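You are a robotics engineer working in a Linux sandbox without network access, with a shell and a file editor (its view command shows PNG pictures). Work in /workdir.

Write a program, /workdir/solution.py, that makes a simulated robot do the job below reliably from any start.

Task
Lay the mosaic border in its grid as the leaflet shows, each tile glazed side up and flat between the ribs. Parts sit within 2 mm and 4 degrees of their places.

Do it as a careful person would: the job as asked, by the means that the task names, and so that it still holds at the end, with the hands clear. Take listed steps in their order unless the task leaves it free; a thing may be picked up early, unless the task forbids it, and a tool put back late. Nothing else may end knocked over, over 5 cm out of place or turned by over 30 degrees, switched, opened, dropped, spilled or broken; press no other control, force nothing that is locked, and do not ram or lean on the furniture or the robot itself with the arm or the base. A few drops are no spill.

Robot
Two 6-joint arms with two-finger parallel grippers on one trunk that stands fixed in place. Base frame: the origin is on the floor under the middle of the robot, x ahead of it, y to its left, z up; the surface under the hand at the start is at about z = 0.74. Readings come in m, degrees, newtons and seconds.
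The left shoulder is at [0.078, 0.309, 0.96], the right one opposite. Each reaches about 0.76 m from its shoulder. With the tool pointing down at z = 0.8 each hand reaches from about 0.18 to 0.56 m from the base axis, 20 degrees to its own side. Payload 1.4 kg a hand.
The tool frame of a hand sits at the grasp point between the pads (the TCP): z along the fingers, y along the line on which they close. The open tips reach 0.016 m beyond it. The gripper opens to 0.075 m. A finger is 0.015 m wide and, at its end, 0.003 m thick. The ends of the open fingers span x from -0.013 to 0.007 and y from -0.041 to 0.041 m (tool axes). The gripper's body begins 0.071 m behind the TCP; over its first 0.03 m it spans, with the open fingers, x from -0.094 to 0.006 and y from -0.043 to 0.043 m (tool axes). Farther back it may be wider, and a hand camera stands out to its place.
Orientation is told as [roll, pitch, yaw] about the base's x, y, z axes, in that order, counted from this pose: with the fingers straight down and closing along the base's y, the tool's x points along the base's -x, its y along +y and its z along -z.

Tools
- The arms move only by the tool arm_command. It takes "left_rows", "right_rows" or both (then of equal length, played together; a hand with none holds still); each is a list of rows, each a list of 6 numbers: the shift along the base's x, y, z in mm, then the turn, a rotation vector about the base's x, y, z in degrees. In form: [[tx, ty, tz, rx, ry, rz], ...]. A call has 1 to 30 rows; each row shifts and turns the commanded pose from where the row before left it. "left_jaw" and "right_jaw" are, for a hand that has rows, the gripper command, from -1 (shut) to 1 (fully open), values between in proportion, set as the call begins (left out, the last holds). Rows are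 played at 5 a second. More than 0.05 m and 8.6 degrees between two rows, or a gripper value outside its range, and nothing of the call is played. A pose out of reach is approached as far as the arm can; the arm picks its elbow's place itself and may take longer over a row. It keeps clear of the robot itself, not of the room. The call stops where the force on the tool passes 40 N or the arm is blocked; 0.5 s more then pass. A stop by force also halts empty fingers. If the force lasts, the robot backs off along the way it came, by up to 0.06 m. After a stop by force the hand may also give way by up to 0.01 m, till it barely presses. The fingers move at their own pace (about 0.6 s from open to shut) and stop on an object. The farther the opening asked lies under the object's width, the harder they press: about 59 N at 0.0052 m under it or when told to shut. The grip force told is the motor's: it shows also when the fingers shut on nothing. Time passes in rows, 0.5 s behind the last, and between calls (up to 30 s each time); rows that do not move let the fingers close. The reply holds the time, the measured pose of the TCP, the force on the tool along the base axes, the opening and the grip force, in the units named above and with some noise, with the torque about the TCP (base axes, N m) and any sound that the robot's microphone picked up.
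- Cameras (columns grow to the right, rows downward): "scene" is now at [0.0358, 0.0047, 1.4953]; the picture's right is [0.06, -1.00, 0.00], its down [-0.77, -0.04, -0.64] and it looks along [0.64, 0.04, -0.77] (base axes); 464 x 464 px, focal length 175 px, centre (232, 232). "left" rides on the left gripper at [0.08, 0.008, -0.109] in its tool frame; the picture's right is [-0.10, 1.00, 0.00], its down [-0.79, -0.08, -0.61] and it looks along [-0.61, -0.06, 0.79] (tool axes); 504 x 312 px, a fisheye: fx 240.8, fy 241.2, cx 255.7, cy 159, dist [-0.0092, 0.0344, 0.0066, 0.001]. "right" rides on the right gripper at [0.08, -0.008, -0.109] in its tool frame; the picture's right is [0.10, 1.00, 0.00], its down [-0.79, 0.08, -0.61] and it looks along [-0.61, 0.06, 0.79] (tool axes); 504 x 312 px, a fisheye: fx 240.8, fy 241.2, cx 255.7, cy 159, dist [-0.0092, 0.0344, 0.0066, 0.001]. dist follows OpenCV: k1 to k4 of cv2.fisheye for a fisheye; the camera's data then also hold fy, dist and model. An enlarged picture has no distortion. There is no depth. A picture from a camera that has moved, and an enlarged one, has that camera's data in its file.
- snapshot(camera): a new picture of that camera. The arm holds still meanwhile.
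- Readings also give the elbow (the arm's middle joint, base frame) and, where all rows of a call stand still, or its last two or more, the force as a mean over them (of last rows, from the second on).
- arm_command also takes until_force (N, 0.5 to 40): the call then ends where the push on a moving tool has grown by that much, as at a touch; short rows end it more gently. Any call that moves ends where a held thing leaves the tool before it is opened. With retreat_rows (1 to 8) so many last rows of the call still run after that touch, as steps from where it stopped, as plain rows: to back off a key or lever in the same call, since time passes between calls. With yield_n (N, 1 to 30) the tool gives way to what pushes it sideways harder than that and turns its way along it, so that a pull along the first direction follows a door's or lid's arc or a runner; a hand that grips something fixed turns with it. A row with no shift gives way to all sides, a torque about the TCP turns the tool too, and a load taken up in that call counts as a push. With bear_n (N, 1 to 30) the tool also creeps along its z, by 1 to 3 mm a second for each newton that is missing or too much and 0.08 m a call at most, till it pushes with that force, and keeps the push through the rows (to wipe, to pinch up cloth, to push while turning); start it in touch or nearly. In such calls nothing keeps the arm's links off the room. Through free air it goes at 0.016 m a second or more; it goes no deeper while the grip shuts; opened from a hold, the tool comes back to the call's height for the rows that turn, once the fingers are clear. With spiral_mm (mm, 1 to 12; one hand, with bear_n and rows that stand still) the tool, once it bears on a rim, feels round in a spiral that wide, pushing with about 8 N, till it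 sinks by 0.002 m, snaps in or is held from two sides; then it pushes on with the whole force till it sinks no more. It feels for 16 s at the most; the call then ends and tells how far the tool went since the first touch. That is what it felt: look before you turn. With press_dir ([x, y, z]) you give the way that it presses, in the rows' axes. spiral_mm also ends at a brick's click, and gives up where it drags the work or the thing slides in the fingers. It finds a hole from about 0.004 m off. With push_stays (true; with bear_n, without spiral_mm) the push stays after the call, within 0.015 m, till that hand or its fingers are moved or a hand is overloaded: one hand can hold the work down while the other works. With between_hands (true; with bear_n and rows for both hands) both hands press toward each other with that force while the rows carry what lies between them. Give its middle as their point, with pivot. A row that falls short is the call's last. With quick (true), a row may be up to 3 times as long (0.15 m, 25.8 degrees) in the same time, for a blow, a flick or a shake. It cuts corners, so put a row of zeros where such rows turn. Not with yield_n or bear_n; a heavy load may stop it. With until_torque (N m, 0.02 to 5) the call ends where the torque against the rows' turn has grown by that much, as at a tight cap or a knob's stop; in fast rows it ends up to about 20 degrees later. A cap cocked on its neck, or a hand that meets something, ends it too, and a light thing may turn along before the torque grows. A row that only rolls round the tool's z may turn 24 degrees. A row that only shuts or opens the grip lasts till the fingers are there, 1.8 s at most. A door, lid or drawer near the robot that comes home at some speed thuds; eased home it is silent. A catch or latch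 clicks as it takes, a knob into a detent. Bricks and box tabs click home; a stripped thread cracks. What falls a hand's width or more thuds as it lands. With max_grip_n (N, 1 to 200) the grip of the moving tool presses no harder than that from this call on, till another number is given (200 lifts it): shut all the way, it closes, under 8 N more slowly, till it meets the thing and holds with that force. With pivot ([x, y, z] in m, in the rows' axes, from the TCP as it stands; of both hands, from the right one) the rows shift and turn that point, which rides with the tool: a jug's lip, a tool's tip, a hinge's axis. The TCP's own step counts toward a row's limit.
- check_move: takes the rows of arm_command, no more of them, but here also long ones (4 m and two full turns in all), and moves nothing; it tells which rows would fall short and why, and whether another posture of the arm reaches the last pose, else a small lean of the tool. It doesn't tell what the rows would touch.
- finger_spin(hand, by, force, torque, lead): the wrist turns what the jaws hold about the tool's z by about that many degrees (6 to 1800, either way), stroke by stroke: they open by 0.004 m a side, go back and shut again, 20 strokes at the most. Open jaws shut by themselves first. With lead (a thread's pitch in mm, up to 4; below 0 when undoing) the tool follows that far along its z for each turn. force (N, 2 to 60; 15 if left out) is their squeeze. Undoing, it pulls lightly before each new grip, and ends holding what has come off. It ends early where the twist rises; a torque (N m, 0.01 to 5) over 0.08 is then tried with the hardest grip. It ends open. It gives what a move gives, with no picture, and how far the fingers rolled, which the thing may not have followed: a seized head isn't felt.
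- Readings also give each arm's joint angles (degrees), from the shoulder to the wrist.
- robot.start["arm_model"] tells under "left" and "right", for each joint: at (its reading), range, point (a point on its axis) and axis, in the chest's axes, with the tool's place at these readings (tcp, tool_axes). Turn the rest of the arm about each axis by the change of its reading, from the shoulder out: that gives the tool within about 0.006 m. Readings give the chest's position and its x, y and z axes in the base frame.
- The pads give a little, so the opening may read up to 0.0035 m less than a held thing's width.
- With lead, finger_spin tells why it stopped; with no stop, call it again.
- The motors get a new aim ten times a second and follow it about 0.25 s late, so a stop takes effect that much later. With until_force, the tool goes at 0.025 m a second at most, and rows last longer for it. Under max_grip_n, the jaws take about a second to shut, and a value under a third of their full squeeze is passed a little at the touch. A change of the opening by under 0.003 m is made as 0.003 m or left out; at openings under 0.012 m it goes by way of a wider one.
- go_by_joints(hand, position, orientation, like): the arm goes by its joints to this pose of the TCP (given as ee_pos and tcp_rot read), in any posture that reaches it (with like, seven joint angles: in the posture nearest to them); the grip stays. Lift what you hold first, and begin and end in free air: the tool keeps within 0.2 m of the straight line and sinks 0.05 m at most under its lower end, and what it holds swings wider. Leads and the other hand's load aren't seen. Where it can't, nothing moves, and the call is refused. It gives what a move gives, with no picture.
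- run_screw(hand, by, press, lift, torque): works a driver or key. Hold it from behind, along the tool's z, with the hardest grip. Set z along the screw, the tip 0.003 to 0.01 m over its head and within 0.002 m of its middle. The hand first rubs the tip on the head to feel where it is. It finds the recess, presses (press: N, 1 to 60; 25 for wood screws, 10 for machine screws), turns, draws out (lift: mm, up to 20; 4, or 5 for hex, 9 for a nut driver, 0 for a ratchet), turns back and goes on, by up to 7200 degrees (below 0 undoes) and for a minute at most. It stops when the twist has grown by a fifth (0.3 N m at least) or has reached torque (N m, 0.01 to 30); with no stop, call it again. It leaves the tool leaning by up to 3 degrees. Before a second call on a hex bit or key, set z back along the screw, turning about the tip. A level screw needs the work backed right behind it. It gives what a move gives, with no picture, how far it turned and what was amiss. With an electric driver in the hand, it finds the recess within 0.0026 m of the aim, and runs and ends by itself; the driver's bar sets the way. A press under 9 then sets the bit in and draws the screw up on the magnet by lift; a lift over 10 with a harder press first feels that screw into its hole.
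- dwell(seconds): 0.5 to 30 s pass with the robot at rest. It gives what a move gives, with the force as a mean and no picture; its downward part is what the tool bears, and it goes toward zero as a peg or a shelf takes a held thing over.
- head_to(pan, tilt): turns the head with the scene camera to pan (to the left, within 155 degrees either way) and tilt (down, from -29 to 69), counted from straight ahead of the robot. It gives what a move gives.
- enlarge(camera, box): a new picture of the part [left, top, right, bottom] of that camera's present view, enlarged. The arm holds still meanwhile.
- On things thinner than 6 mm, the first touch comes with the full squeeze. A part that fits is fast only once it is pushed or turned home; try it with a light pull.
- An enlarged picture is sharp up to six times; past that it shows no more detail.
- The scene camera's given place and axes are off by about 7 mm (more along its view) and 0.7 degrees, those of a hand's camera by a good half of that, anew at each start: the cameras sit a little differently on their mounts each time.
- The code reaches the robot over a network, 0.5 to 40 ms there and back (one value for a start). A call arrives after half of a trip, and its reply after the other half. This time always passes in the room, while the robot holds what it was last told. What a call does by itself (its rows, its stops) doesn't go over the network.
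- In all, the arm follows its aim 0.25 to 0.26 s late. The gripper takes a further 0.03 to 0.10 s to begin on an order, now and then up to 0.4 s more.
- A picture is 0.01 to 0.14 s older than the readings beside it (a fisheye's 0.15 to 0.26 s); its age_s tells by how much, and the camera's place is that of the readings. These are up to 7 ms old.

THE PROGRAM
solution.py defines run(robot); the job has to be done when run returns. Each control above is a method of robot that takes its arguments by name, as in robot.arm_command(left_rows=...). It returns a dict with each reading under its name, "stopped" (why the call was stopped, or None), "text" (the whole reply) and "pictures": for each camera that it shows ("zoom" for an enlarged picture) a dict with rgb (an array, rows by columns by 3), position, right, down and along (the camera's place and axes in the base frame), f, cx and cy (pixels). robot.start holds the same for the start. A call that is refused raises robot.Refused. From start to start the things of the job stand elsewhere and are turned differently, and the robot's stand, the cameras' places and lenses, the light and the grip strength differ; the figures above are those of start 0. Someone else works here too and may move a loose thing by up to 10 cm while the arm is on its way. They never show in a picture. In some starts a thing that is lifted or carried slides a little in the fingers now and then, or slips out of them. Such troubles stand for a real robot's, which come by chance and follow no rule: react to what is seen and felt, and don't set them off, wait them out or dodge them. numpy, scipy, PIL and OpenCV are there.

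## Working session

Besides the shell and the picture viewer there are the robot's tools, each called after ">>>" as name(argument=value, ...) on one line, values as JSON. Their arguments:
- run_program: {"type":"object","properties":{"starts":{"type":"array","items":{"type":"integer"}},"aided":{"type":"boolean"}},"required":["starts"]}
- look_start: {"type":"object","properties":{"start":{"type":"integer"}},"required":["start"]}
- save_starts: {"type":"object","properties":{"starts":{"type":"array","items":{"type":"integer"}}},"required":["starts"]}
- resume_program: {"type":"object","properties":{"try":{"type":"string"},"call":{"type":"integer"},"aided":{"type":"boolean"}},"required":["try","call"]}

Start 0 reads:
clock: 0.0
left_ee_pos: [0.2788, 0.4348, 0.9884]
left_tcp_rot: [0.5, 0.1, 0.3]
left_wrist_force: [-0.4, 0.6, -0.7]
left_ft_torque: [0.0, 0.02, -0.03]
left_gripper_width: 0.075
left_grip_force: 0.1
left_joint angles: [-26.9, 4.9, 0.0, 97.6, 77.4, 90.4, -26.6]
left_elbow: [0.098, 0.3191, 1.2229]
right_ee_pos: [0.2404, -0.4893, 0.9655]
right_tcp_rot: [-0.5, 0.0, -0.3]
right_wrist_force: [0.5, -0.1, 0.3]
right_ft_torque: [0.03, -0.03, -0.03]
right_gripper_width: 0.075
right_grip_force: 0.1
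right_joint angles: [-40.0, 4.5, 0.0, 103.3, 72.0, 90.4, -39.6]
right_elbow: [0.091, -0.326, 1.223]
chest position: [0.0001, -0.0001, 0.9599]
chest axes: [[1.0, 0.0, 0.0], [0.0, 1.0, 0.0], [0.0, 0.0, 1.0]]
head pan, tilt: [3.3, 50.3]
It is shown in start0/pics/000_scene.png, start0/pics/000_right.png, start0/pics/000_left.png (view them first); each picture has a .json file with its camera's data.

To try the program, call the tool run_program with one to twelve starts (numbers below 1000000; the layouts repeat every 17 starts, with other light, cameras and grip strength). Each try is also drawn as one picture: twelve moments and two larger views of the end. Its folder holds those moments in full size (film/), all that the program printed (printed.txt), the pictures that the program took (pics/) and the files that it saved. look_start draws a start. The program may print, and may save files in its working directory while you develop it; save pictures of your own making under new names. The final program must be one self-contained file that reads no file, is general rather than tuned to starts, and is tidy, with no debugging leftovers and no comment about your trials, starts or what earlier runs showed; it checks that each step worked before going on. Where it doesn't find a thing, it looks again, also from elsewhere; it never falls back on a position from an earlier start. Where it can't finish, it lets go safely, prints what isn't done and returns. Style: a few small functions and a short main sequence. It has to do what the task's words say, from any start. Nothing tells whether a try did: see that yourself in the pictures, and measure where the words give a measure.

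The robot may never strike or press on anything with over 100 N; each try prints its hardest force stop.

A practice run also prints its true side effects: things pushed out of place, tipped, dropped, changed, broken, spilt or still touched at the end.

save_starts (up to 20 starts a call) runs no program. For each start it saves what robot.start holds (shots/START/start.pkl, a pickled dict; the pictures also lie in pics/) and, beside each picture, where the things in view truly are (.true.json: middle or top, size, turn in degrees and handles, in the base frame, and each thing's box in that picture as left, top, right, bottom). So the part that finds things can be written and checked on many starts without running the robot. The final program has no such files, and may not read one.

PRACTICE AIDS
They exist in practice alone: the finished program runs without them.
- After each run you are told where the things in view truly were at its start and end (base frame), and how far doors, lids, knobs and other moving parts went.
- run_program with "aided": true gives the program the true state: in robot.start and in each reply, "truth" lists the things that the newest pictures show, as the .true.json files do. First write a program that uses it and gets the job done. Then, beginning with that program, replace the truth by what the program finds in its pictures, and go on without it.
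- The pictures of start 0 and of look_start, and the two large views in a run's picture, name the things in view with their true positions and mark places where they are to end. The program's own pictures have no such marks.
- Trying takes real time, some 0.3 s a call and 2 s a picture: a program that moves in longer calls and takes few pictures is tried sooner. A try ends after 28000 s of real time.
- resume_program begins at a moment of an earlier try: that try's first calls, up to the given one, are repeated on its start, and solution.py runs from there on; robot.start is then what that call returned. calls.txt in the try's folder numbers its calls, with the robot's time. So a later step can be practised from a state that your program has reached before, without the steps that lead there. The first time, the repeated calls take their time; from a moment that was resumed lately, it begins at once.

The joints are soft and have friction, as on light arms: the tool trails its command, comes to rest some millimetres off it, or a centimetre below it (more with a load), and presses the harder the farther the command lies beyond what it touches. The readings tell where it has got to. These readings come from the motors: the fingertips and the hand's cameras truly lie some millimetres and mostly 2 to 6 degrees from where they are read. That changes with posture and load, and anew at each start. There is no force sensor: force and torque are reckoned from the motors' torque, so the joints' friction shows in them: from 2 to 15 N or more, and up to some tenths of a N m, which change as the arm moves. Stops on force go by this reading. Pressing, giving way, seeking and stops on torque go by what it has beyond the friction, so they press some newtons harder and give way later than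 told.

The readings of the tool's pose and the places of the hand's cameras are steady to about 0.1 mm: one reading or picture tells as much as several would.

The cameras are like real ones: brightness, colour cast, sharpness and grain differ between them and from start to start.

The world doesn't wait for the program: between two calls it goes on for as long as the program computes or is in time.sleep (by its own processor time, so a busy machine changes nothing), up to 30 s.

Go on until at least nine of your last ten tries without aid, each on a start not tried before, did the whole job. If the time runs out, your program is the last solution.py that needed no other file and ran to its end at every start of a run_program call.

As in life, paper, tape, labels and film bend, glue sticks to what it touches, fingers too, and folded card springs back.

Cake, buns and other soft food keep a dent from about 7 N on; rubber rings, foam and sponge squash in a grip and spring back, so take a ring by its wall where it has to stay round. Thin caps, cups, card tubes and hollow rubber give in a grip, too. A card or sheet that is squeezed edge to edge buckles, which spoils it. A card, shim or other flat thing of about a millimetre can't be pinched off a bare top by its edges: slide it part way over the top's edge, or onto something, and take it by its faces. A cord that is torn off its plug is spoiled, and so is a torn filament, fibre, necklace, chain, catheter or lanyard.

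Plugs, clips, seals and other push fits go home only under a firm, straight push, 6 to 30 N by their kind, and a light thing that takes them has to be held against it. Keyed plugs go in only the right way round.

```bash
cd /workdir; ls -laR . | head -50; cat start0/pics/*.json; nproc; free -g; python3 -V
```

```text
.:
total 16
drwxr-xr-x  4 agent agent 4096 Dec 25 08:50 .
drwxr-xr-x 22 root  root  4096 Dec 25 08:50 ..
drwxr-xr-x  2 agent agent 4096 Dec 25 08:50 pics
drwxr-xr-x  3 agent agent 4096 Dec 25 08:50 start0

./pics:
total 8
drwxr-xr-x 2 agent agent 4096 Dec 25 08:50 .
drwxr-xr-x 4 agent agent 4096 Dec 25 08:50 ..

./start0:
total 12
drwxr-xr-x 3 agent agent 4096 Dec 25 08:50 .
drwxr-xr-x 4 agent agent 4096 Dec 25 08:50 ..
drwxr-xr-x 2 agent agent 4096 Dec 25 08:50 pics

./start0/pics:
total 776
drwxr-xr-x 2 agent agent   4096 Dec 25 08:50 .
drwxr-xr-x 3 agent agent   4096 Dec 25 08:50 ..
-rw-r--r-- 1 agent agent    271 Jan  1  1970 000_left.json
-rw-r--r-- 1 agent agent 234838 Jan  1  1970 000_left.png
-rw-r--r-- 1 agent agent    275 Jan  1  1970 000_right.json
-rw-r--r-- 1 agent agent 207817 Jan  1  1970 000_right.png
-rw-r--r-- 1 agent agent    197 Jan  1  1970 000_scene.json
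-rw-r--r-- 1 agent agent 325922 Jan  1  1970 000_scene.png
{"position": [0.1982, 0.441, 1.0982], "right": [0.0929, 0.9956, 0.007], "down": [0.7877, -0.0778, 0.6112], "along": [0.609, -0.0513, -0.7914], "f": 240.8, "cx": 255.7, "cy": 159.0, "fy": 241.2, "dist": [-0.0092, 0.0344, 0.0066, 0.001], "model": "fisheye", "age_s": 0.205}{"position": [0.1603, -0.4949, 1.0747], "right": [-0.0915, 0.9957, -0.0103], "down": [0.7871, 0.0787, 0.6118], "along": [0.6099, 0.0479, -0.7911], "f": 240.8, "cx": 255.7, "cy": 159.0, "fy": 241.2, "dist": [-0.0092, 0.0344, 0.0066, 0.001], "model": "fisheye", "age_s": 0.231}{"position": [0.0358, 0.0047, 1.4953], "right": [0.0572, -0.9984, 0.0], "down": [-0.7687, -0.044, -0.6381], "along": [0.6371, 0.0365, -0.7699], "f": 175.4, "cx": 232.0, "cy": 232.0, "age_s": 0.025}2
               total        used        free      shared  buff/cache   available
Mem:               3           0           3           0           0           3
Swap:              0           0           0
Python 3.13.15
```

View /workdir/start0/pics/000_scene.png

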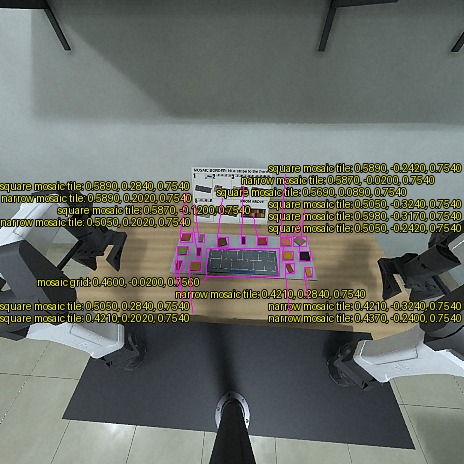

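View /workdir/start0/pics/000_left.png

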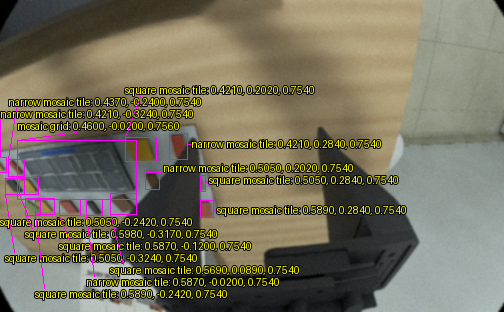

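View /workdir/start0/pics/000_right.png

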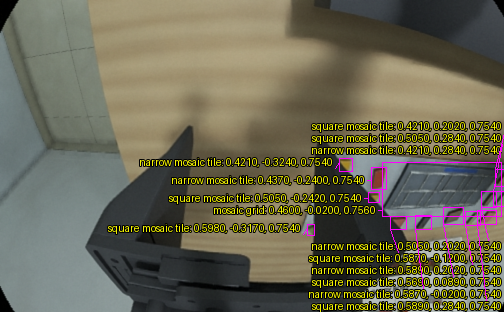

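>>> save_starts(starts=[0,1,2,3,4,5,6,7,8,9,10,11,12,13,14,15,16])

```text
shots/0: start.pkl, pics/000_scene.true.json, pics/000_right.true.json, pics/000_left.true.json
shots/1: start.pkl, pics/000_scene.true.json, pics/000_right.true.json, pics/000_left.true.json
shots/2: start.pkl, pics/000_scene.true.json, pics/000_right.true.json, pics/000_left.true.json
shots/3: start.pkl, pics/000_scene.true.json, pics/000_right.true.json, pics/000_left.true.json
shots/4: start.pkl, pics/000_scene.true.json, pics/000_right.true.json, pics/000_left.true.json
shots/5: start.pkl, pics/000_scene.true.json, pics/000_right.true.json, pics/000_left.true.json
shots/6: start.pkl, pics/000_scene.true.json, pics/000_right.true.json, pics/000_left.true.json
shots/7: start.pkl, pics/000_scene.true.json, pics/000_right.true.json, pics/000_left.true.json
shots/8: start.pkl, pics/000_scene.true.json, pics/000_right.true.json, pics/000_left.true.json
shots/9: start.pkl, pics/000_scene.true.json, pics/000_right.true.json, pics/000_left.true.json
shots/10: start.pkl, pics/000_scene.true.json, pics/000_right.true.json, pics/000_left.true.json
shots/11: start.pkl, pics/000_scene.true.json, pics/000_right.true.json, pics/000_left.true.json
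shots/12: start.pkl, pics/000_scene.true.json, pics/000_right.true.json, pics/000_left.true.json
shots/13: start.pkl, pics/000_scene.true.json, pics/000_right.true.json, pics/000_left.true.json
shots/14: start.pkl, pics/000_scene.true.json, pics/000_right.true.json, pics/000_left.true.json
shots/15: start.pkl, pics/000_scene.true.json, pics/000_right.true.json, pics/000_left.true.json
shots/16: start.pkl, pics/000_scene.true.json, pics/000_right.true.json, pics/000_left.true.json
```

>>> look_start(start=1)

```text
clock: 0.0
left_ee_pos: [0.2812, 0.4321, 0.9635]
left_tcp_rot: [0.7, 0.0, 0.3]
left_wrist_force: [1.1, 0.1, -0.6]
left_ft_torque: [0.03, 0.0, -0.02]
left_gripper_width: 0.0749
left_grip_force: 0.0
left_joint angles: [-26.2, 5.1, 0.0, 103.0, 71.6, 90.6, -25.9]
left_elbow: [0.0992, 0.319, 1.2229]
right_ee_pos: [0.2852, -0.1732, 1.0221]
right_tcp_rot: [0.5, -0.1, 0.2]
right_wrist_force: [-0.4, 0.4, -0.3]
right_ft_torque: [0.04, 0.01, 0.0]
right_gripper_width: 0.0749
right_grip_force: 0.0
right_joint angles: [25.0, 6.0, 0.0, 88.7, 85.0, 89.6, 24.8]
right_elbow: [0.103, -0.28, 1.2229]
chest position: [-0.0001, -0.0001, 0.96]
chest axes: [[1.0, 0.0, 0.0], [0.0, 1.0, 0.0], [0.0, 0.0, 1.0]]
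head pan, tilt: [-7.4, 56.0]
pictures: runs/002_start1/pics/000_scene.png, runs/002_start1/pics/000_right.png, runs/002_start1/pics/000_left.png
```

```bash
cd /workdir; cat shots/0/pics/000_scene.true.json; echo; python3 -c "
import pickle
d=pickle.load(open('shots/0/start.pkl','rb'))
for k,v in d.items():
    if k=='pictures':
        for c,p in v.items(): print(c,{a:(b if a!='rgb' else b.shape) for a,b in p.items()})
    else: print(k,repr(v))
"; ls shots/0/pics
```

```text
{"time_s": 0.0, "things": [{"name": "mosaic grid", "centre": [0.46, -0.02, 0.756], "size": [0.332, 0.13, 0.015], "yaw": -90.0, "tilt": 0, "foot_top_z": [0.749, 0.763], "box": [206, 248, 279, 276]}, {"name": "square mosaic tile", "centre": [0.505, -0.242, 0.754], "size": [0.048, 0.048, 0.01], "yaw": -89.0, "tilt": 0, "foot_top_z": [0.749, 0.759], "box": [282, 251, 293, 260]}, {"name": "narrow mosaic tile", "centre": [0.421, 0.284, 0.754], "size": [0.022, 0.048, 0.01], "yaw": -92.0, "tilt": 0, "foot_top_z": [0.749, 0.759], "box": [175, 260, 182, 270]}, {"name": "square mosaic tile", "centre": [0.598, -0.317, 0.754], "size": [0.048, 0.048, 0.01], "yaw": -50.0, "tilt": 0, "foot_top_z": [0.749, 0.759], "box": [293, 236, 306, 246]}, {"name": "narrow mosaic tile", "centre": [0.505, 0.202, 0.754], "size": [0.022, 0.048, 0.01], "yaw": -86.0, "tilt": 0, "foot_top_z": [0.749, 0.759], "box": [196, 247, 201, 256]}, {"name": "square mosaic tile", "centre": [0.587, -0.12, 0.754], "size": [0.048, 0.048, 0.01], "yaw": -87.0, "tilt": 0, "foot_top_z": [0.749, 0.759], "box": [257, 237, 267, 245]}, {"name": "narrow mosaic tile", "centre": [0.421, -0.324, 0.754], "size": [0.022, 0.048, 0.01], "yaw": -87.0, "tilt": 0, "foot_top_z": [0.749, 0.759], "box": [304, 267, 312, 277]}, {"name": "square mosaic tile", "centre": [0.505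, -0.324, 0.754], "size": [0.048, 0.048, 0.01], "yaw": -91.0, "tilt": 0, "foot_top_z": [0.749, 0.759], "box": [299, 251, 310, 261]}, {"name": "narrow mosaic tile", "centre": [0.589, 0.202, 0.754], "size": [0.022, 0.048, 0.01], "yaw": -90.0, "tilt": 0, "foot_top_z": [0.749, 0.759], "box": [198, 234, 204, 242]}, {"name": "square mosaic tile", "centre": [0.505, 0.284, 0.754], "size": [0.048, 0.048, 0.01], "yaw": -89.0, "tilt": 0, "foot_top_z": [0.749, 0.759], "box": [177, 246, 188, 255]}, {"name": "square mosaic tile", "centre": [0.569, 0.089, 0.754], "size": [0.048, 0.048, 0.01], "yaw": 17.0, "tilt": 0, "foot_top_z": [0.749, 0.759], "box": [217, 237, 228, 247]}, {"name": "narrow mosaic tile", "centre": [0.437, -0.24, 0.754], "size": [0.022, 0.048, 0.01], "yaw": -75.0, "tilt": 0, "foot_top_z": [0.749, 0.759], "box": [285, 263, 294, 273]}, {"name": "square mosaic tile", "centre": [0.421, 0.202, 0.754], "size": [0.048, 0.048, 0.01], "yaw": -92.0, "tilt": 0, "foot_top_z": [0.749, 0.759], "box": [189, 261, 201, 271]}, {"name": "narrow mosaic tile", "centre": [0.587, -0.02, 0.754], "size": [0.022, 0.048, 0.01], "yaw": -87.0, "tilt": 0, "foot_top_z": [0.749, 0.759], "box": [241, 236, 245, 244]}, {"name": "square mosaic tile", "centre": [0.589, 0.284, 0.754], "size": [0.048, 0.048, 0.01], "yaw": -93.0, "tilt": 0, "foot_top_z": [0.749, 0.759], "box": [180, 233, 192, 242]}, {"name": "square mosaic tile", "centre": [0.589, -0.242, 0.754], "size": [0.048, 0.048, 0.01], "yaw": -89.0, "tilt": 0, "foot_top_z": [0.749, 0.759], "box": [280, 237, 291, 246]}]}
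stopped None
text 'clock: 0.0\nleft_ee_pos: [0.2788, 0.4348, 0.9884]\nleft_tcp_rot: [0.5, 0.1, 0.3]\nleft_wrist_force: [-0.4, 0.6, -0.7]\nleft_ft_torque: [0.0, 0.02, -0.03]\nleft_gripper_width: 0.075\nleft_grip_force: 0.1\nleft_joint angles: [-26.9, 4.9, 0.0, 97.6, 77.4, 90.4, -26.6]\nleft_elbow: [0.098, 0.3191, 1.2229]\nright_ee_pos: [0.2404, -0.4893, 0.9655]\nright_tcp_rot: [-0.5, 0.0, -0.3]\nright_wrist_force: [0.5, -0.1, 0.3]\nright_ft_torque: [0.03, -0.03, -0.03]\nright_gripper_width: 0.075\nright_grip_force: 0.1\nright_joint angles: [-40.0, 4.5, 0.0, 103.3, 72.0, 90.4, -39.6]\nright_elbow: [0.091, -0.326, 1.223]\nchest position: [0.0001, -0.0001, 0.9599]\nchest axes: [[1.0, 0.0, 0.0], [0.0, 1.0, 0.0], [0.0, 0.0, 1.0]]\nhead pan, tilt: [3.3, 50.3]'
clock 0.0
left_ee_pos [0.2788, 0.4348, 0.9884]
left_tcp_rot [0.5, 0.1, 0.3]
left_wrist_force [-0.4, 0.6, -0.7]
left_ft_torque [0.0, 0.02, -0.03]
left_gripper_width 0.075
left_grip_force 0.1
left_joint angles [-26.9, 4.9, 0.0, 97.6, 77.4, 90.4, -26.6]
left_elbow [0.098, 0.3191, 1.2229]
right_ee_pos [0.2404, -0.4893, 0.9655]
right_tcp_rot [-0.5, 0.0, -0.3]
right_wrist_force [0.5, -0.1, 0.3]
right_ft_torque [0.03, -0.03, -0.03]
right_gripper_width 0.075
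right_grip_force 0.1
right_joint angles [-40.0, 4.5, 0.0, 103.3, 72.0, 90.4, -39.6]
right_elbow [0.091, -0.326, 1.223]
chest position [0.0001, -0.0001, 0.9599]
chest axes [[1.0, 0.0, 0.0], [0.0, 1.0, 0.0], [0.0, 0.0, 1.0]]
head pan, tilt [3.3, 50.3]
scene {'position': array([0.0358, 0.0047, 1.4953]), 'right': array([ 0.0572, -0.9984,  0.    ]), 'down': array([-0.7687, -0.044 , -0.6381]), 'along': array([ 0.6371,  0.0365, -0.7699]), 'f': 175.4, 'cx': 232.0, 'cy': 232.0, 'age_s': 0.025, 'rgb': (464, 464, 3)}
right {'position': array([ 0.1603, -0.4949,  1.0747]), 'right': array([-0.0915,  0.9957, -0.0103]), 'down': array([0.7871, 0.0787, 0.6118]), 'along': array([ 0.6099,  0.0479, -0.7911]), 'f': 240.8, 'cx': 255.7, 'cy': 159.0, 'fy': 241.2, 'dist': array([-0.0092,  0.0344,  0.0066,  0.001 ]), 'model': 'fisheye', 'age_s': 0.231, 'rgb': (312, 504, 3)}
left {'position': array([0.1982, 0.441 , 1.0982]), 'right': array([0.0929, 0.9956, 0.007 ]), 'down': array([ 0.7877, -0.0778,  0.6112]), 'along': array([ 0.609 , -0.0513, -0.7914]), 'f': 240.8, 'cx': 255.7, 'cy': 159.0, 'fy': 241.2, 'dist': array([-0.0092,  0.0344,  0.0066,  0.001 ]), 'model': 'fisheye', 'age_s': 0.205, 'rgb': (312, 504, 3)}
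arm_model {'left': {'at': [-26.91, 4.9, 0.0, 97.58, 77.37, 90.44, -26.64], 'range': [[-148.0, 173.0], [-88.0, 118.0], [0.0, 0.0], [2.0, 175.0], [-88.0, 88.0], [2.0, 178.0], [-118.0, 118.0]], 'point': [[0.06, 0.3, -0.0409], [0.0778, 0.309, 0.0], [0.0778, 0.309, 0.0], [0.098, 0.3192, 0.263], [0.3228, 0.4334, 0.2687], [0.3582, 0.4514, 0.1948], [0.323, 0.4338, 0.1594]], 'axis': [[0.0, 0.0, -1.0], [-0.4526, 0.8917, 0.0], [0.0, 0.0, 0.0], [-0.4526, 0.8917, 0.0], [-0.4526, 0.8917, 0.0], [0.8917, 0.4526, 0.0026], [0.0012, -0.008, 1.0]], 'slides': [False, False, False, False, False, False, False], 'tcp': [0.2788, 0.4346, 0.0284], 'tool_axes': [[-1.0, -0.0046, 0.0011], [-0.0046, 1.0, 0.008], [-0.0012, 0.008, -1.0]]}, 'right': {'at': [-39.96, 4.46, 0.0, 103.26, 71.96, 90.42, -39.63], 'range': [[-148.0, 173.0], [-88.0, 118.0], [0.0, 0.0], [2.0, 175.0], [-88.0, 88.0], [2.0, 178.0], [-118.0, 118.0]], 'point': [[0.06, -0.3, -0.0409], [0.0753, -0.3128, 0.0], [0.0753, -0.3128, 0.0], [0.0911, -0.326, 0.2632], [0.2839, -0.4876, 0.2458], [0.3145, -0.5133, 0.1721], [0.2842, -0.4882, 0.1365]], 'axis': [[0.0, 0.0, 1.0], [0.6423, 0.7665, 0.0], [0.0, 0.0, 0.0], [0.6423, 0.7665, 0.0], [0.6423, 0.7665, 0.0], [-0.7665, 0.6423, -0.0057], [-0.0003, -0.0093, -1.0]], 'slides': [False, False, False, False, False, False, False], 'tcp': [0.2402, -0.4892, 0.0055], 'tool_axes': [[-1.0, 0.0058, 0.0003], [0.0058, 0.9999, -0.0093], [-0.0003, -0.0093, -1.0]]}}
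000_left.json
000_left.png
000_left.true.json
000_right.json
000_right.png
000_right.true.json
000_scene.json
000_scene.png
000_scene.true.json
```

View /workdir/runs/002_start1/pics/000_scene.png

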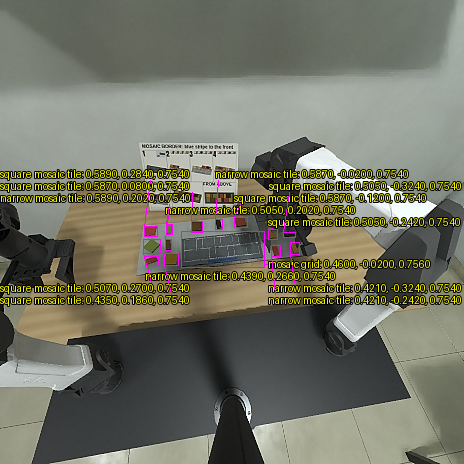

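```bash
cd /workdir; python3 - <<'E'
import json
for s in range(17):
    t=json.load(open(f'shots/{s}/pics/000_scene.true.json'))['things']
    print(s,len(t))
    for x in sorted(t,key=lambda x:(x['centre'][1]//0.05,x['centre'][0])):
        if s<4 or 'tile' not in x['name'] or x['tilt']!=0: print('   ',x['name'],x['centre'],x['size'],x['yaw'],x['tilt'],x['foot_top_z'], {k:v for k,v in x.items() if k not in('name','centre','size','yaw','tilt','foot_top_z','box')})
E
cat > solution.py <<'E'
import numpy as np
def proj(p,X):
    d=np.array(X)-p['position']
    z=d@p['along']
    return p['cx']+p['f']*(d@p['right'])/z, p['cy']+p['f']*(d@p['down'])/z
def run(robot):
    r=robot.head_to(pan=0,tilt=50)
    print(r['text'])
    r=robot.snapshot(camera='scene')
    p=r['pictures']['scene']
    for X,h in (((0.75,0.03,0.85),48),((0.46,-0.02,0.75),42),((0.5,0.24,0.75),39),((0.5,-0.28,0.75),39),((0.5,-0.02,0.75),80)):
        u,v=proj(p,X)
        r=robot.enlarge(camera='scene',box=[int(u-h),int(v-h),int(u+h),int(v+h)])
        print(r['text'])
        print({k:(v if k!='rgb' else v.shape) for k,v in r['pictures']['zoom'].items()})
E
```

```text
0 16
    narrow mosaic tile [0.421, -0.324, 0.754] [0.022, 0.048, 0.01] -87.0 0 [0.749, 0.759] {}
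    square mosaic tile [0.505, -0.324, 0.754] [0.048, 0.048, 0.01] -91.0 0 [0.749, 0.759] {}
    square mosaic tile [0.598, -0.317, 0.754] [0.048, 0.048, 0.01] -50.0 0 [0.749, 0.759] {}
    narrow mosaic tile [0.437, -0.24, 0.754] [0.022, 0.048, 0.01] -75.0 0 [0.749, 0.759] {}
    square mosaic tile [0.505, -0.242, 0.754] [0.048, 0.048, 0.01] -89.0 0 [0.749, 0.759] {}
    square mosaic tile [0.589, -0.242, 0.754] [0.048, 0.048, 0.01] -89.0 0 [0.749, 0.759] {}
    square mosaic tile [0.587, -0.12, 0.754] [0.048, 0.048, 0.01] -87.0 0 [0.749, 0.759] {}
    mosaic grid [0.46, -0.02, 0.756] [0.332, 0.13, 0.015] -90.0 0 [0.749, 0.763] {}
    narrow mosaic tile [0.587, -0.02, 0.754] [0.022, 0.048, 0.01] -87.0 0 [0.749, 0.759] {}
    square mosaic tile [0.569, 0.089, 0.754] [0.048, 0.048, 0.01] 17.0 0 [0.749, 0.759] {}
    square mosaic tile [0.421, 0.202, 0.754] [0.048, 0.048, 0.01] -92.0 0 [0.749, 0.759] {}
    narrow mosaic tile [0.505, 0.202, 0.754] [0.022, 0.048, 0.01] -86.0 0 [0.749, 0.759] {}
    narrow mosaic tile [0.589, 0.202, 0.754] [0.022, 0.048, 0.01] -90.0 0 [0.749, 0.759] {}
    narrow mosaic tile [0.421, 0.284, 0.754] [0.022, 0.048, 0.01] -92.0 0 [0.749, 0.759] {}
    square mosaic tile [0.505, 0.284, 0.754] [0.048, 0.048, 0.01] -89.0 0 [0.749, 0.759] {}
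    square mosaic tile [0.589, 0.284, 0.754] [0.048, 0.048, 0.01] -93.0 0 [0.749, 0.759] {}
1 16
    narrow mosaic tile [0.421, -0.324, 0.754] [0.022, 0.048, 0.01] -87.0 0 [0.749, 0.759] {}
    square mosaic tile [0.505, -0.324, 0.754] [0.048, 0.048, 0.01] -91.0 0 [0.749, 0.759] {}
    square mosaic tile [0.589, -0.324, 0.754] [0.048, 0.048, 0.01] -91.0 0 [0.749, 0.759] {}
    square mosaic tile [0.582, -0.254, 0.754] [0.048, 0.048, 0.01] 70.0 0 [0.749, 0.759] {}
    narrow mosaic tile [0.421, -0.242, 0.754] [0.022, 0.048, 0.01] -90.0 0 [0.749, 0.759] {}
    square mosaic tile [0.505, -0.242, 0.754] [0.048, 0.048, 0.01] -89.0 0 [0.749, 0.759] {}
    square mosaic tile [0.587, -0.12, 0.754] [0.048, 0.048, 0.01] -87.0 0 [0.749, 0.759] {}
    mosaic grid [0.46, -0.02, 0.756] [0.332, 0.13, 0.015] -90.0 0 [0.749, 0.763] {}
    narrow mosaic tile [0.587, -0.02, 0.754] [0.022, 0.048, 0.01] -87.0 0 [0.749, 0.759] {}
    square mosaic tile [0.587, 0.08, 0.754] [0.048, 0.048, 0.01] -94.0 0 [0.749, 0.759] {}
    square mosaic tile [0.435, 0.186, 0.754] [0.048, 0.048, 0.01] 173.0 0 [0.749, 0.759] {}
    narrow mosaic tile [0.505, 0.202, 0.754] [0.022, 0.048, 0.01] -86.0 0 [0.749, 0.759] {}
    narrow mosaic tile [0.589, 0.202, 0.754] [0.022, 0.048, 0.01] -90.0 0 [0.749, 0.759] {}
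    narrow mosaic tile [0.439, 0.266, 0.754] [0.022, 0.048, 0.01] -165.0 0 [0.749, 0.759] {}
    square mosaic tile [0.507, 0.27, 0.754] [0.048, 0.048, 0.01] -39.0 0 [0.749, 0.759] {}
    square mosaic tile [0.589, 0.284, 0.754] [0.048, 0.048, 0.01] -93.0 0 [0.749, 0.759] {}
2 16
    narrow mosaic tile [0.421, -0.324, 0.754] [0.022, 0.048, 0.01] -87.0 0 [0.749, 0.759] {}
    square mosaic tile [0.524, -0.314, 0.754] [0.048, 0.048, 0.01] 172.0 0 [0.749, 0.759] {}
    square mosaic tile [0.589, -0.324, 0.754] [0.048, 0.048, 0.01] -91.0 0 [0.749, 0.759] {}
    narrow mosaic tile [0.404, -0.232, 0.754] [0.022, 0.048, 0.01] 57.0 0 [0.749, 0.759] {}
    square mosaic tile [0.505, -0.242, 0.754] [0.048, 0.048, 0.01] -89.0 0 [0.749, 0.759] {}
    square mosaic tile [0.589, -0.242, 0.754] [0.048, 0.048, 0.01] -89.0 0 [0.749, 0.759] {}
    square mosaic tile [0.587, -0.12, 0.754] [0.048, 0.048, 0.01] -87.0 0 [0.749, 0.759] {}
    mosaic grid [0.46, -0.02, 0.756] [0.332, 0.13, 0.015] -90.0 0 [0.749, 0.763] {}
    narrow mosaic tile [0.577, -0.04, 0.754] [0.022, 0.048, 0.01] 13.0 0 [0.749, 0.759] {}
    square mosaic tile [0.587, 0.08, 0.754] [0.048, 0.048, 0.01] -94.0 0 [0.749, 0.759] {}
    square mosaic tile [0.421, 0.202, 0.754] [0.048, 0.048, 0.01] -92.0 0 [0.749, 0.759] {}
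    narrow mosaic tile [0.505, 0.202, 0.754] [0.022, 0.048, 0.01] -86.0 0 [0.749, 0.759] {}
    narrow mosaic tile [0.589, 0.202, 0.754] [0.022, 0.048, 0.01] -90.0 0 [0.749, 0.759] {}
    narrow mosaic tile [0.421, 0.284, 0.754] [0.022, 0.048, 0.01] -92.0 0 [0.749, 0.759] {}
    square mosaic tile [0.505, 0.284, 0.754] [0.048, 0.048, 0.01] -89.0 0 [0.749, 0.759] {}
    square mosaic tile [0.589, 0.284, 0.754] [0.048, 0.048, 0.01] -93.0 0 [0.749, 0.759] {}
3 16
    narrow mosaic tile [0.421, -0.224, 0.754] [0.022, 0.048, 0.01] -87.0 0 [0.749, 0.759] {}
    square mosaic tile [0.505, -0.224, 0.754] [0.048, 0.048, 0.01] -91.0 0 [0.749, 0.759] {}
    square mosaic tile [0.589, -0.224, 0.754] [0.048, 0.048, 0.01] -91.0 0 [0.749, 0.759] {}
    narrow mosaic tile [0.421, -0.142, 0.754] [0.022, 0.048, 0.01] -90.0 0 [0.749, 0.759] {}
    square mosaic tile [0.505, -0.142, 0.754] [0.048, 0.048, 0.01] -89.0 0 [0.749, 0.759] {}
    square mosaic tile [0.589, -0.142, 0.754] [0.048, 0.048, 0.01] -89.0 0 [0.749, 0.759] {}
    square mosaic tile [0.587, -0.02, 0.754] [0.048, 0.048, 0.01] -87.0 0 [0.749, 0.759] {}
    mosaic grid [0.46, 0.08, 0.756] [0.332, 0.13, 0.015] -90.0 0 [0.749, 0.763] {}
    narrow mosaic tile [0.587, 0.08, 0.754] [0.022, 0.048, 0.01] -87.0 0 [0.749, 0.759] {}
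    square mosaic tile [0.587, 0.18, 0.754] [0.048, 0.048, 0.01] -94.0 0 [0.749, 0.759] {}
    square mosaic tile [0.421, 0.302, 0.754] [0.048, 0.048, 0.01] -92.0 0 [0.749, 0.759] {}
    narrow mosaic tile [0.505, 0.302, 0.754] [0.022, 0.048, 0.01] -86.0 0 [0.749, 0.759] {}
    narrow mosaic tile [0.589, 0.302, 0.754] [0.022, 0.048, 0.01] -90.0 0 [0.749, 0.759] {}
    narrow mosaic tile [0.445, 0.389, 0.754] [0.022, 0.048, 0.01] -69.0 0 [0.749, 0.759] {}
    square mosaic tile [0.518, 0.373, 0.754] [0.048, 0.048, 0.01] 105.0 0 [0.749, 0.759] {}
    square mosaic tile [0.589, 0.384, 0.754] [0.048, 0.048, 0.01] -93.0 0 [0.749, 0.759] {}
4 16
    mosaic grid [0.464, 0.124, 0.756] [0.332, 0.13, 0.015] -92.0 0 [0.749, 0.763] {}
5 16
    mosaic grid [0.46, -0.02, 0.756] [0.332, 0.13, 0.015] -90.0 0 [0.749, 0.763] {}
6 16
    mosaic grid [0.46, 0.03, 0.756] [0.332, 0.13, 0.015] -90.0 0 [0.749, 0.763] {}
7 16
    mosaic grid [0.459, -0.015, 0.756] [0.332, 0.13, 0.015] -92.0 0 [0.749, 0.763] {}
8 16
    mosaic grid [0.46, -0.07, 0.756] [0.332, 0.13, 0.015] -90.0 0 [0.749, 0.763] {}
9 16
    mosaic grid [0.46, 0.08, 0.756] [0.332, 0.13, 0.015] -90.0 0 [0.749, 0.763] {}
10 16
    mosaic grid [0.46, -0.02, 0.756] [0.332, 0.13, 0.015] -90.0 0 [0.749, 0.763] {}
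11 16
    mosaic grid [0.46, 0.13, 0.756] [0.332, 0.13, 0.015] -90.0 0 [0.749, 0.763] {}
12 16
    mosaic grid [0.46, -0.07, 0.756] [0.332, 0.13, 0.015] -90.0 0 [0.749, 0.763] {}
13 16
    mosaic grid [0.46, 0.03, 0.756] [0.332, 0.13, 0.015] -90.0 0 [0.749, 0.763] {}
14 16
    mosaic grid [0.46, 0.08, 0.756] [0.332, 0.13, 0.015] -90.0 0 [0.749, 0.763] {}
15 16
    mosaic grid [0.46, -0.07, 0.756] [0.332, 0.13, 0.015] -90.0 0 [0.749, 0.763] {}
16 16
    mosaic grid [0.462, 0.024, 0.756] [0.332, 0.13, 0.015] -88.0 0 [0.749, 0.763] {}
```

>>> run_program(starts=[0])

```text
start 0: the program ran to its end; ended at 1 s after 7 calls; force stops 0; side effects: none; picture: runs/003_start0/film.png
truly, at the start (base frame, m): mosaic grid middle [0.46, -0.02, 0.756], turned -90.0 degrees; square mosaic tile middle [0.505, -0.242, 0.754], turned -89.0 degrees; narrow mosaic tile middle [0.421, 0.284, 0.754], turned -92.0 degrees; square mosaic tile middle [0.598, -0.317, 0.754], turned -50.0 degrees; narrow mosaic tile middle [0.505, 0.202, 0.754], turned -86.0 degrees; square mosaic tile middle [0.587, -0.12, 0.754], turned -87.0 degrees; narrow mosaic tile middle [0.421, -0.324, 0.754], turned -87.0 degrees; square mosaic tile middle [0.505, -0.324, 0.754], turned -91.0 degrees; narrow mosaic tile middle [0.589, 0.202, 0.754], turned -90.0 degrees; square mosaic tile middle [0.505, 0.284, 0.754], turned -89.0 degrees; square mosaic tile middle [0.569, 0.089, 0.754], turned 17.0 degrees; narrow mosaic tile middle [0.437, -0.24, 0.754], turned -75.0 degrees; square mosaic tile middle [0.421, 0.202, 0.754], turned -92.0 degrees; narrow mosaic tile middle [0.587, -0.02, 0.754], turned -87.0 degrees; square mosaic tile middle [0.589, 0.284, 0.754], turned -93.0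 degrees; square mosaic tile middle [0.589, -0.242, 0.754], turned -89.0 degrees
truly, at the end (base frame, m): mosaic grid middle [0.46, -0.02, 0.756], turned -90.0 degrees; square mosaic tile middle [0.505, -0.242, 0.754], turned -89.0 degrees; narrow mosaic tile middle [0.421, 0.284, 0.754], turned -92.0 degrees; square mosaic tile middle [0.598, -0.317, 0.754], turned -50.0 degrees; narrow mosaic tile middle [0.505, 0.202, 0.754], turned -86.0 degrees; square mosaic tile middle [0.587, -0.12, 0.754], turned -87.0 degrees; narrow mosaic tile middle [0.421, -0.324, 0.754], turned -87.0 degrees; square mosaic tile middle [0.505, -0.324, 0.754], turned -91.0 degrees; narrow mosaic tile middle [0.589, 0.202, 0.754], turned -90.0 degrees; square mosaic tile middle [0.505, 0.284, 0.754], turned -89.0 degrees; square mosaic tile middle [0.569, 0.089, 0.754], turned 17.0 degrees; narrow mosaic tile middle [0.437, -0.24, 0.754], turned -75.0 degrees; square mosaic tile middle [0.421, 0.202, 0.754], turned -92.0 degrees; narrow mosaic tile middle [0.587, -0.02, 0.754], turned -87.0 degrees; square mosaic tile middle [0.589, 0.284, 0.754], turned -93.0 degrees; square mosaic tile middle [0.589, -0.242, 0.754], turned -89.0 degrees
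clock: 1.1
left_ee_pos: [0.2788, 0.4349, 0.9884]
left_tcp_rot: [0.5, 0.1, 0.3]
left_wrist_force: [-0.6, 1.0, -0.9]
left_ft_torque: [-0.03, 0.04, -0.01]
left_gripper_width: 0.075
left_grip_force: 0.0
left_joint angles: [-26.9, 4.9, 0.0, 97.6, 77.4, 90.5, -26.6]
left_elbow: [0.098, 0.3191, 1.2229]
right_ee_pos: [0.2403, -0.4894, 0.9655]
right_tcp_rot: [-0.5, 0.0, -0.4]
right_wrist_force: [-0.1, 0.1, -0.3]
right_ft_torque: [0.0, -0.02, 0.0]
right_gripper_width: 0.075
right_grip_force: 0.1
right_joint angles: [-40.0, 4.5, 0.0, 103.3, 72.0, 90.4, -39.6]
right_elbow: [0.091, -0.326, 1.223]
chest position: [0.0001, -0.0001, 0.9599]
chest axes: [[1.0, 0.0, 0.0], [0.0, 1.0, 0.0], [0.0, 0.0, 1.0]]
head pan, tilt: [0.1, 49.9]
4.83 times; it has an f, cx and cy of its own
{'position': array([3.640e-02, 1.000e-04, 1.496e+00]), 'right': array([ 0.001, -1.   ,  0.   ]), 'down': array([-7.649e-01, -7.000e-04, -6.441e-01]), 'along': array([ 6.441e-01,  6.000e-04, -7.649e-01]), 'f': 847.8, 'cx': 261.0, 'cy': 348.0, 'age_s': 0.026, 'rgb': (464, 464, 3)}
5.52 times; it has an f, cx and cy of its own
{'position': array([3.640e-02, 1.000e-04, 1.496e+00]), 'right': array([ 0.001, -1.   ,  0.   ]), 'down': array([-7.649e-01, -7.000e-04, -6.441e-01]), 'along': array([ 6.441e-01,  6.000e-04, -7.649e-01]), 'f': 969.0, 'cx': 209.9, 'cy': 55.2, 'age_s': 0.023, 'rgb': (464, 464, 3)}
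5.95 times; it has an f, cx and cy of its own
{'position': array([3.640e-02, 1.000e-04, 1.496e+00]), 'right': array([ 0.001, -1.   ,  0.   ]), 'down': array([-7.649e-01, -7.000e-04, -6.441e-01]), 'along': array([ 6.441e-01,  6.000e-04, -7.649e-01]), 'f': 1043.5, 'cx': 523.5, 'cy': 83.3, 'age_s': 0.029, 'rgb': (464, 464, 3)}
5.95 times; it has an f, cx and cy of its own
{'position': array([3.640e-02, 1.000e-04, 1.496e+00]), 'right': array([ 0.001, -1.   ,  0.   ]), 'down': array([-7.649e-01, -7.000e-04, -6.441e-01]), 'along': array([ 6.441e-01,  6.000e-04, -7.649e-01]), 'f': 1043.5, 'cx': -101.1, 'cy': 83.3, 'age_s': 0.026, 'rgb': (464, 464, 3)}
2.90 times; it has an f, cx and cy of its own
{'position': array([3.640e-02, 1.000e-04, 1.496e+00]), 'right': array([ 0.001, -1.   ,  0.   ]), 'down': array([-7.649e-01, -7.000e-04, -6.441e-01]), 'along': array([ 6.441e-01,  6.000e-04, -7.649e-01]), 'f': 508.7, 'cx': 220.4, 'cy': 159.5, 'age_s': 0.032, 'rgb': (464, 464, 3)}
```

```bash
cd /workdir; ls -R runs/003_start0; cat runs/003_start0/calls.txt; python3 -c "
from PIL import Image
import glob
f=sorted(glob.glob('runs/003_start0/pics/*zoom*.png'))
print(f)
Image.open(f[0]).resize((1160,1160),Image.LANCZOS).save('pics/leaf.png')
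im=Image.new('RGB',(1392,1392))
for i,x in enumerate(f[1:5]): im.paste(Image.open(x).resize((696,696),Image.LANCZOS),(i%2*696,i//2*696))
im.save('pics/m.png')
"
```

```text
runs/003_start0:
calls.txt
film
film.png
pics
printed.txt
solution.py

runs/003_start0/film:
00_0s.png
01_0s.png
02_0s.png
03_1s.png
04_1s.png
05_1s.png
06_1s.png
07_1s.png
08_1s.png
09_1s.png
10_1s.png
11_1s.png

runs/003_start0/pics:
000_left.json
000_left.png
000_right.json
000_right.png
000_scene.json
000_scene.png
002_scene.json
002_scene.png
003_zoom.json
003_zoom.png
004_zoom.json
004_zoom.png
005_zoom.json
005_zoom.png
006_zoom.json
006_zoom.png
007_zoom.json
007_zoom.png
1 1.1 s head_to
2 1.1 s snapshot
3 1.1 s enlarge
4 1.2 s enlarge
5 1.2 s enlarge
6 1.2 s enlarge
7 1.3 s enlarge
['runs/003_start0/pics/003_zoom.png', 'runs/003_start0/pics/004_zoom.png', 'runs/003_start0/pics/005_zoom.png', 'runs/003_start0/pics/006_zoom.png', 'runs/003_start0/pics/007_zoom.png']
```

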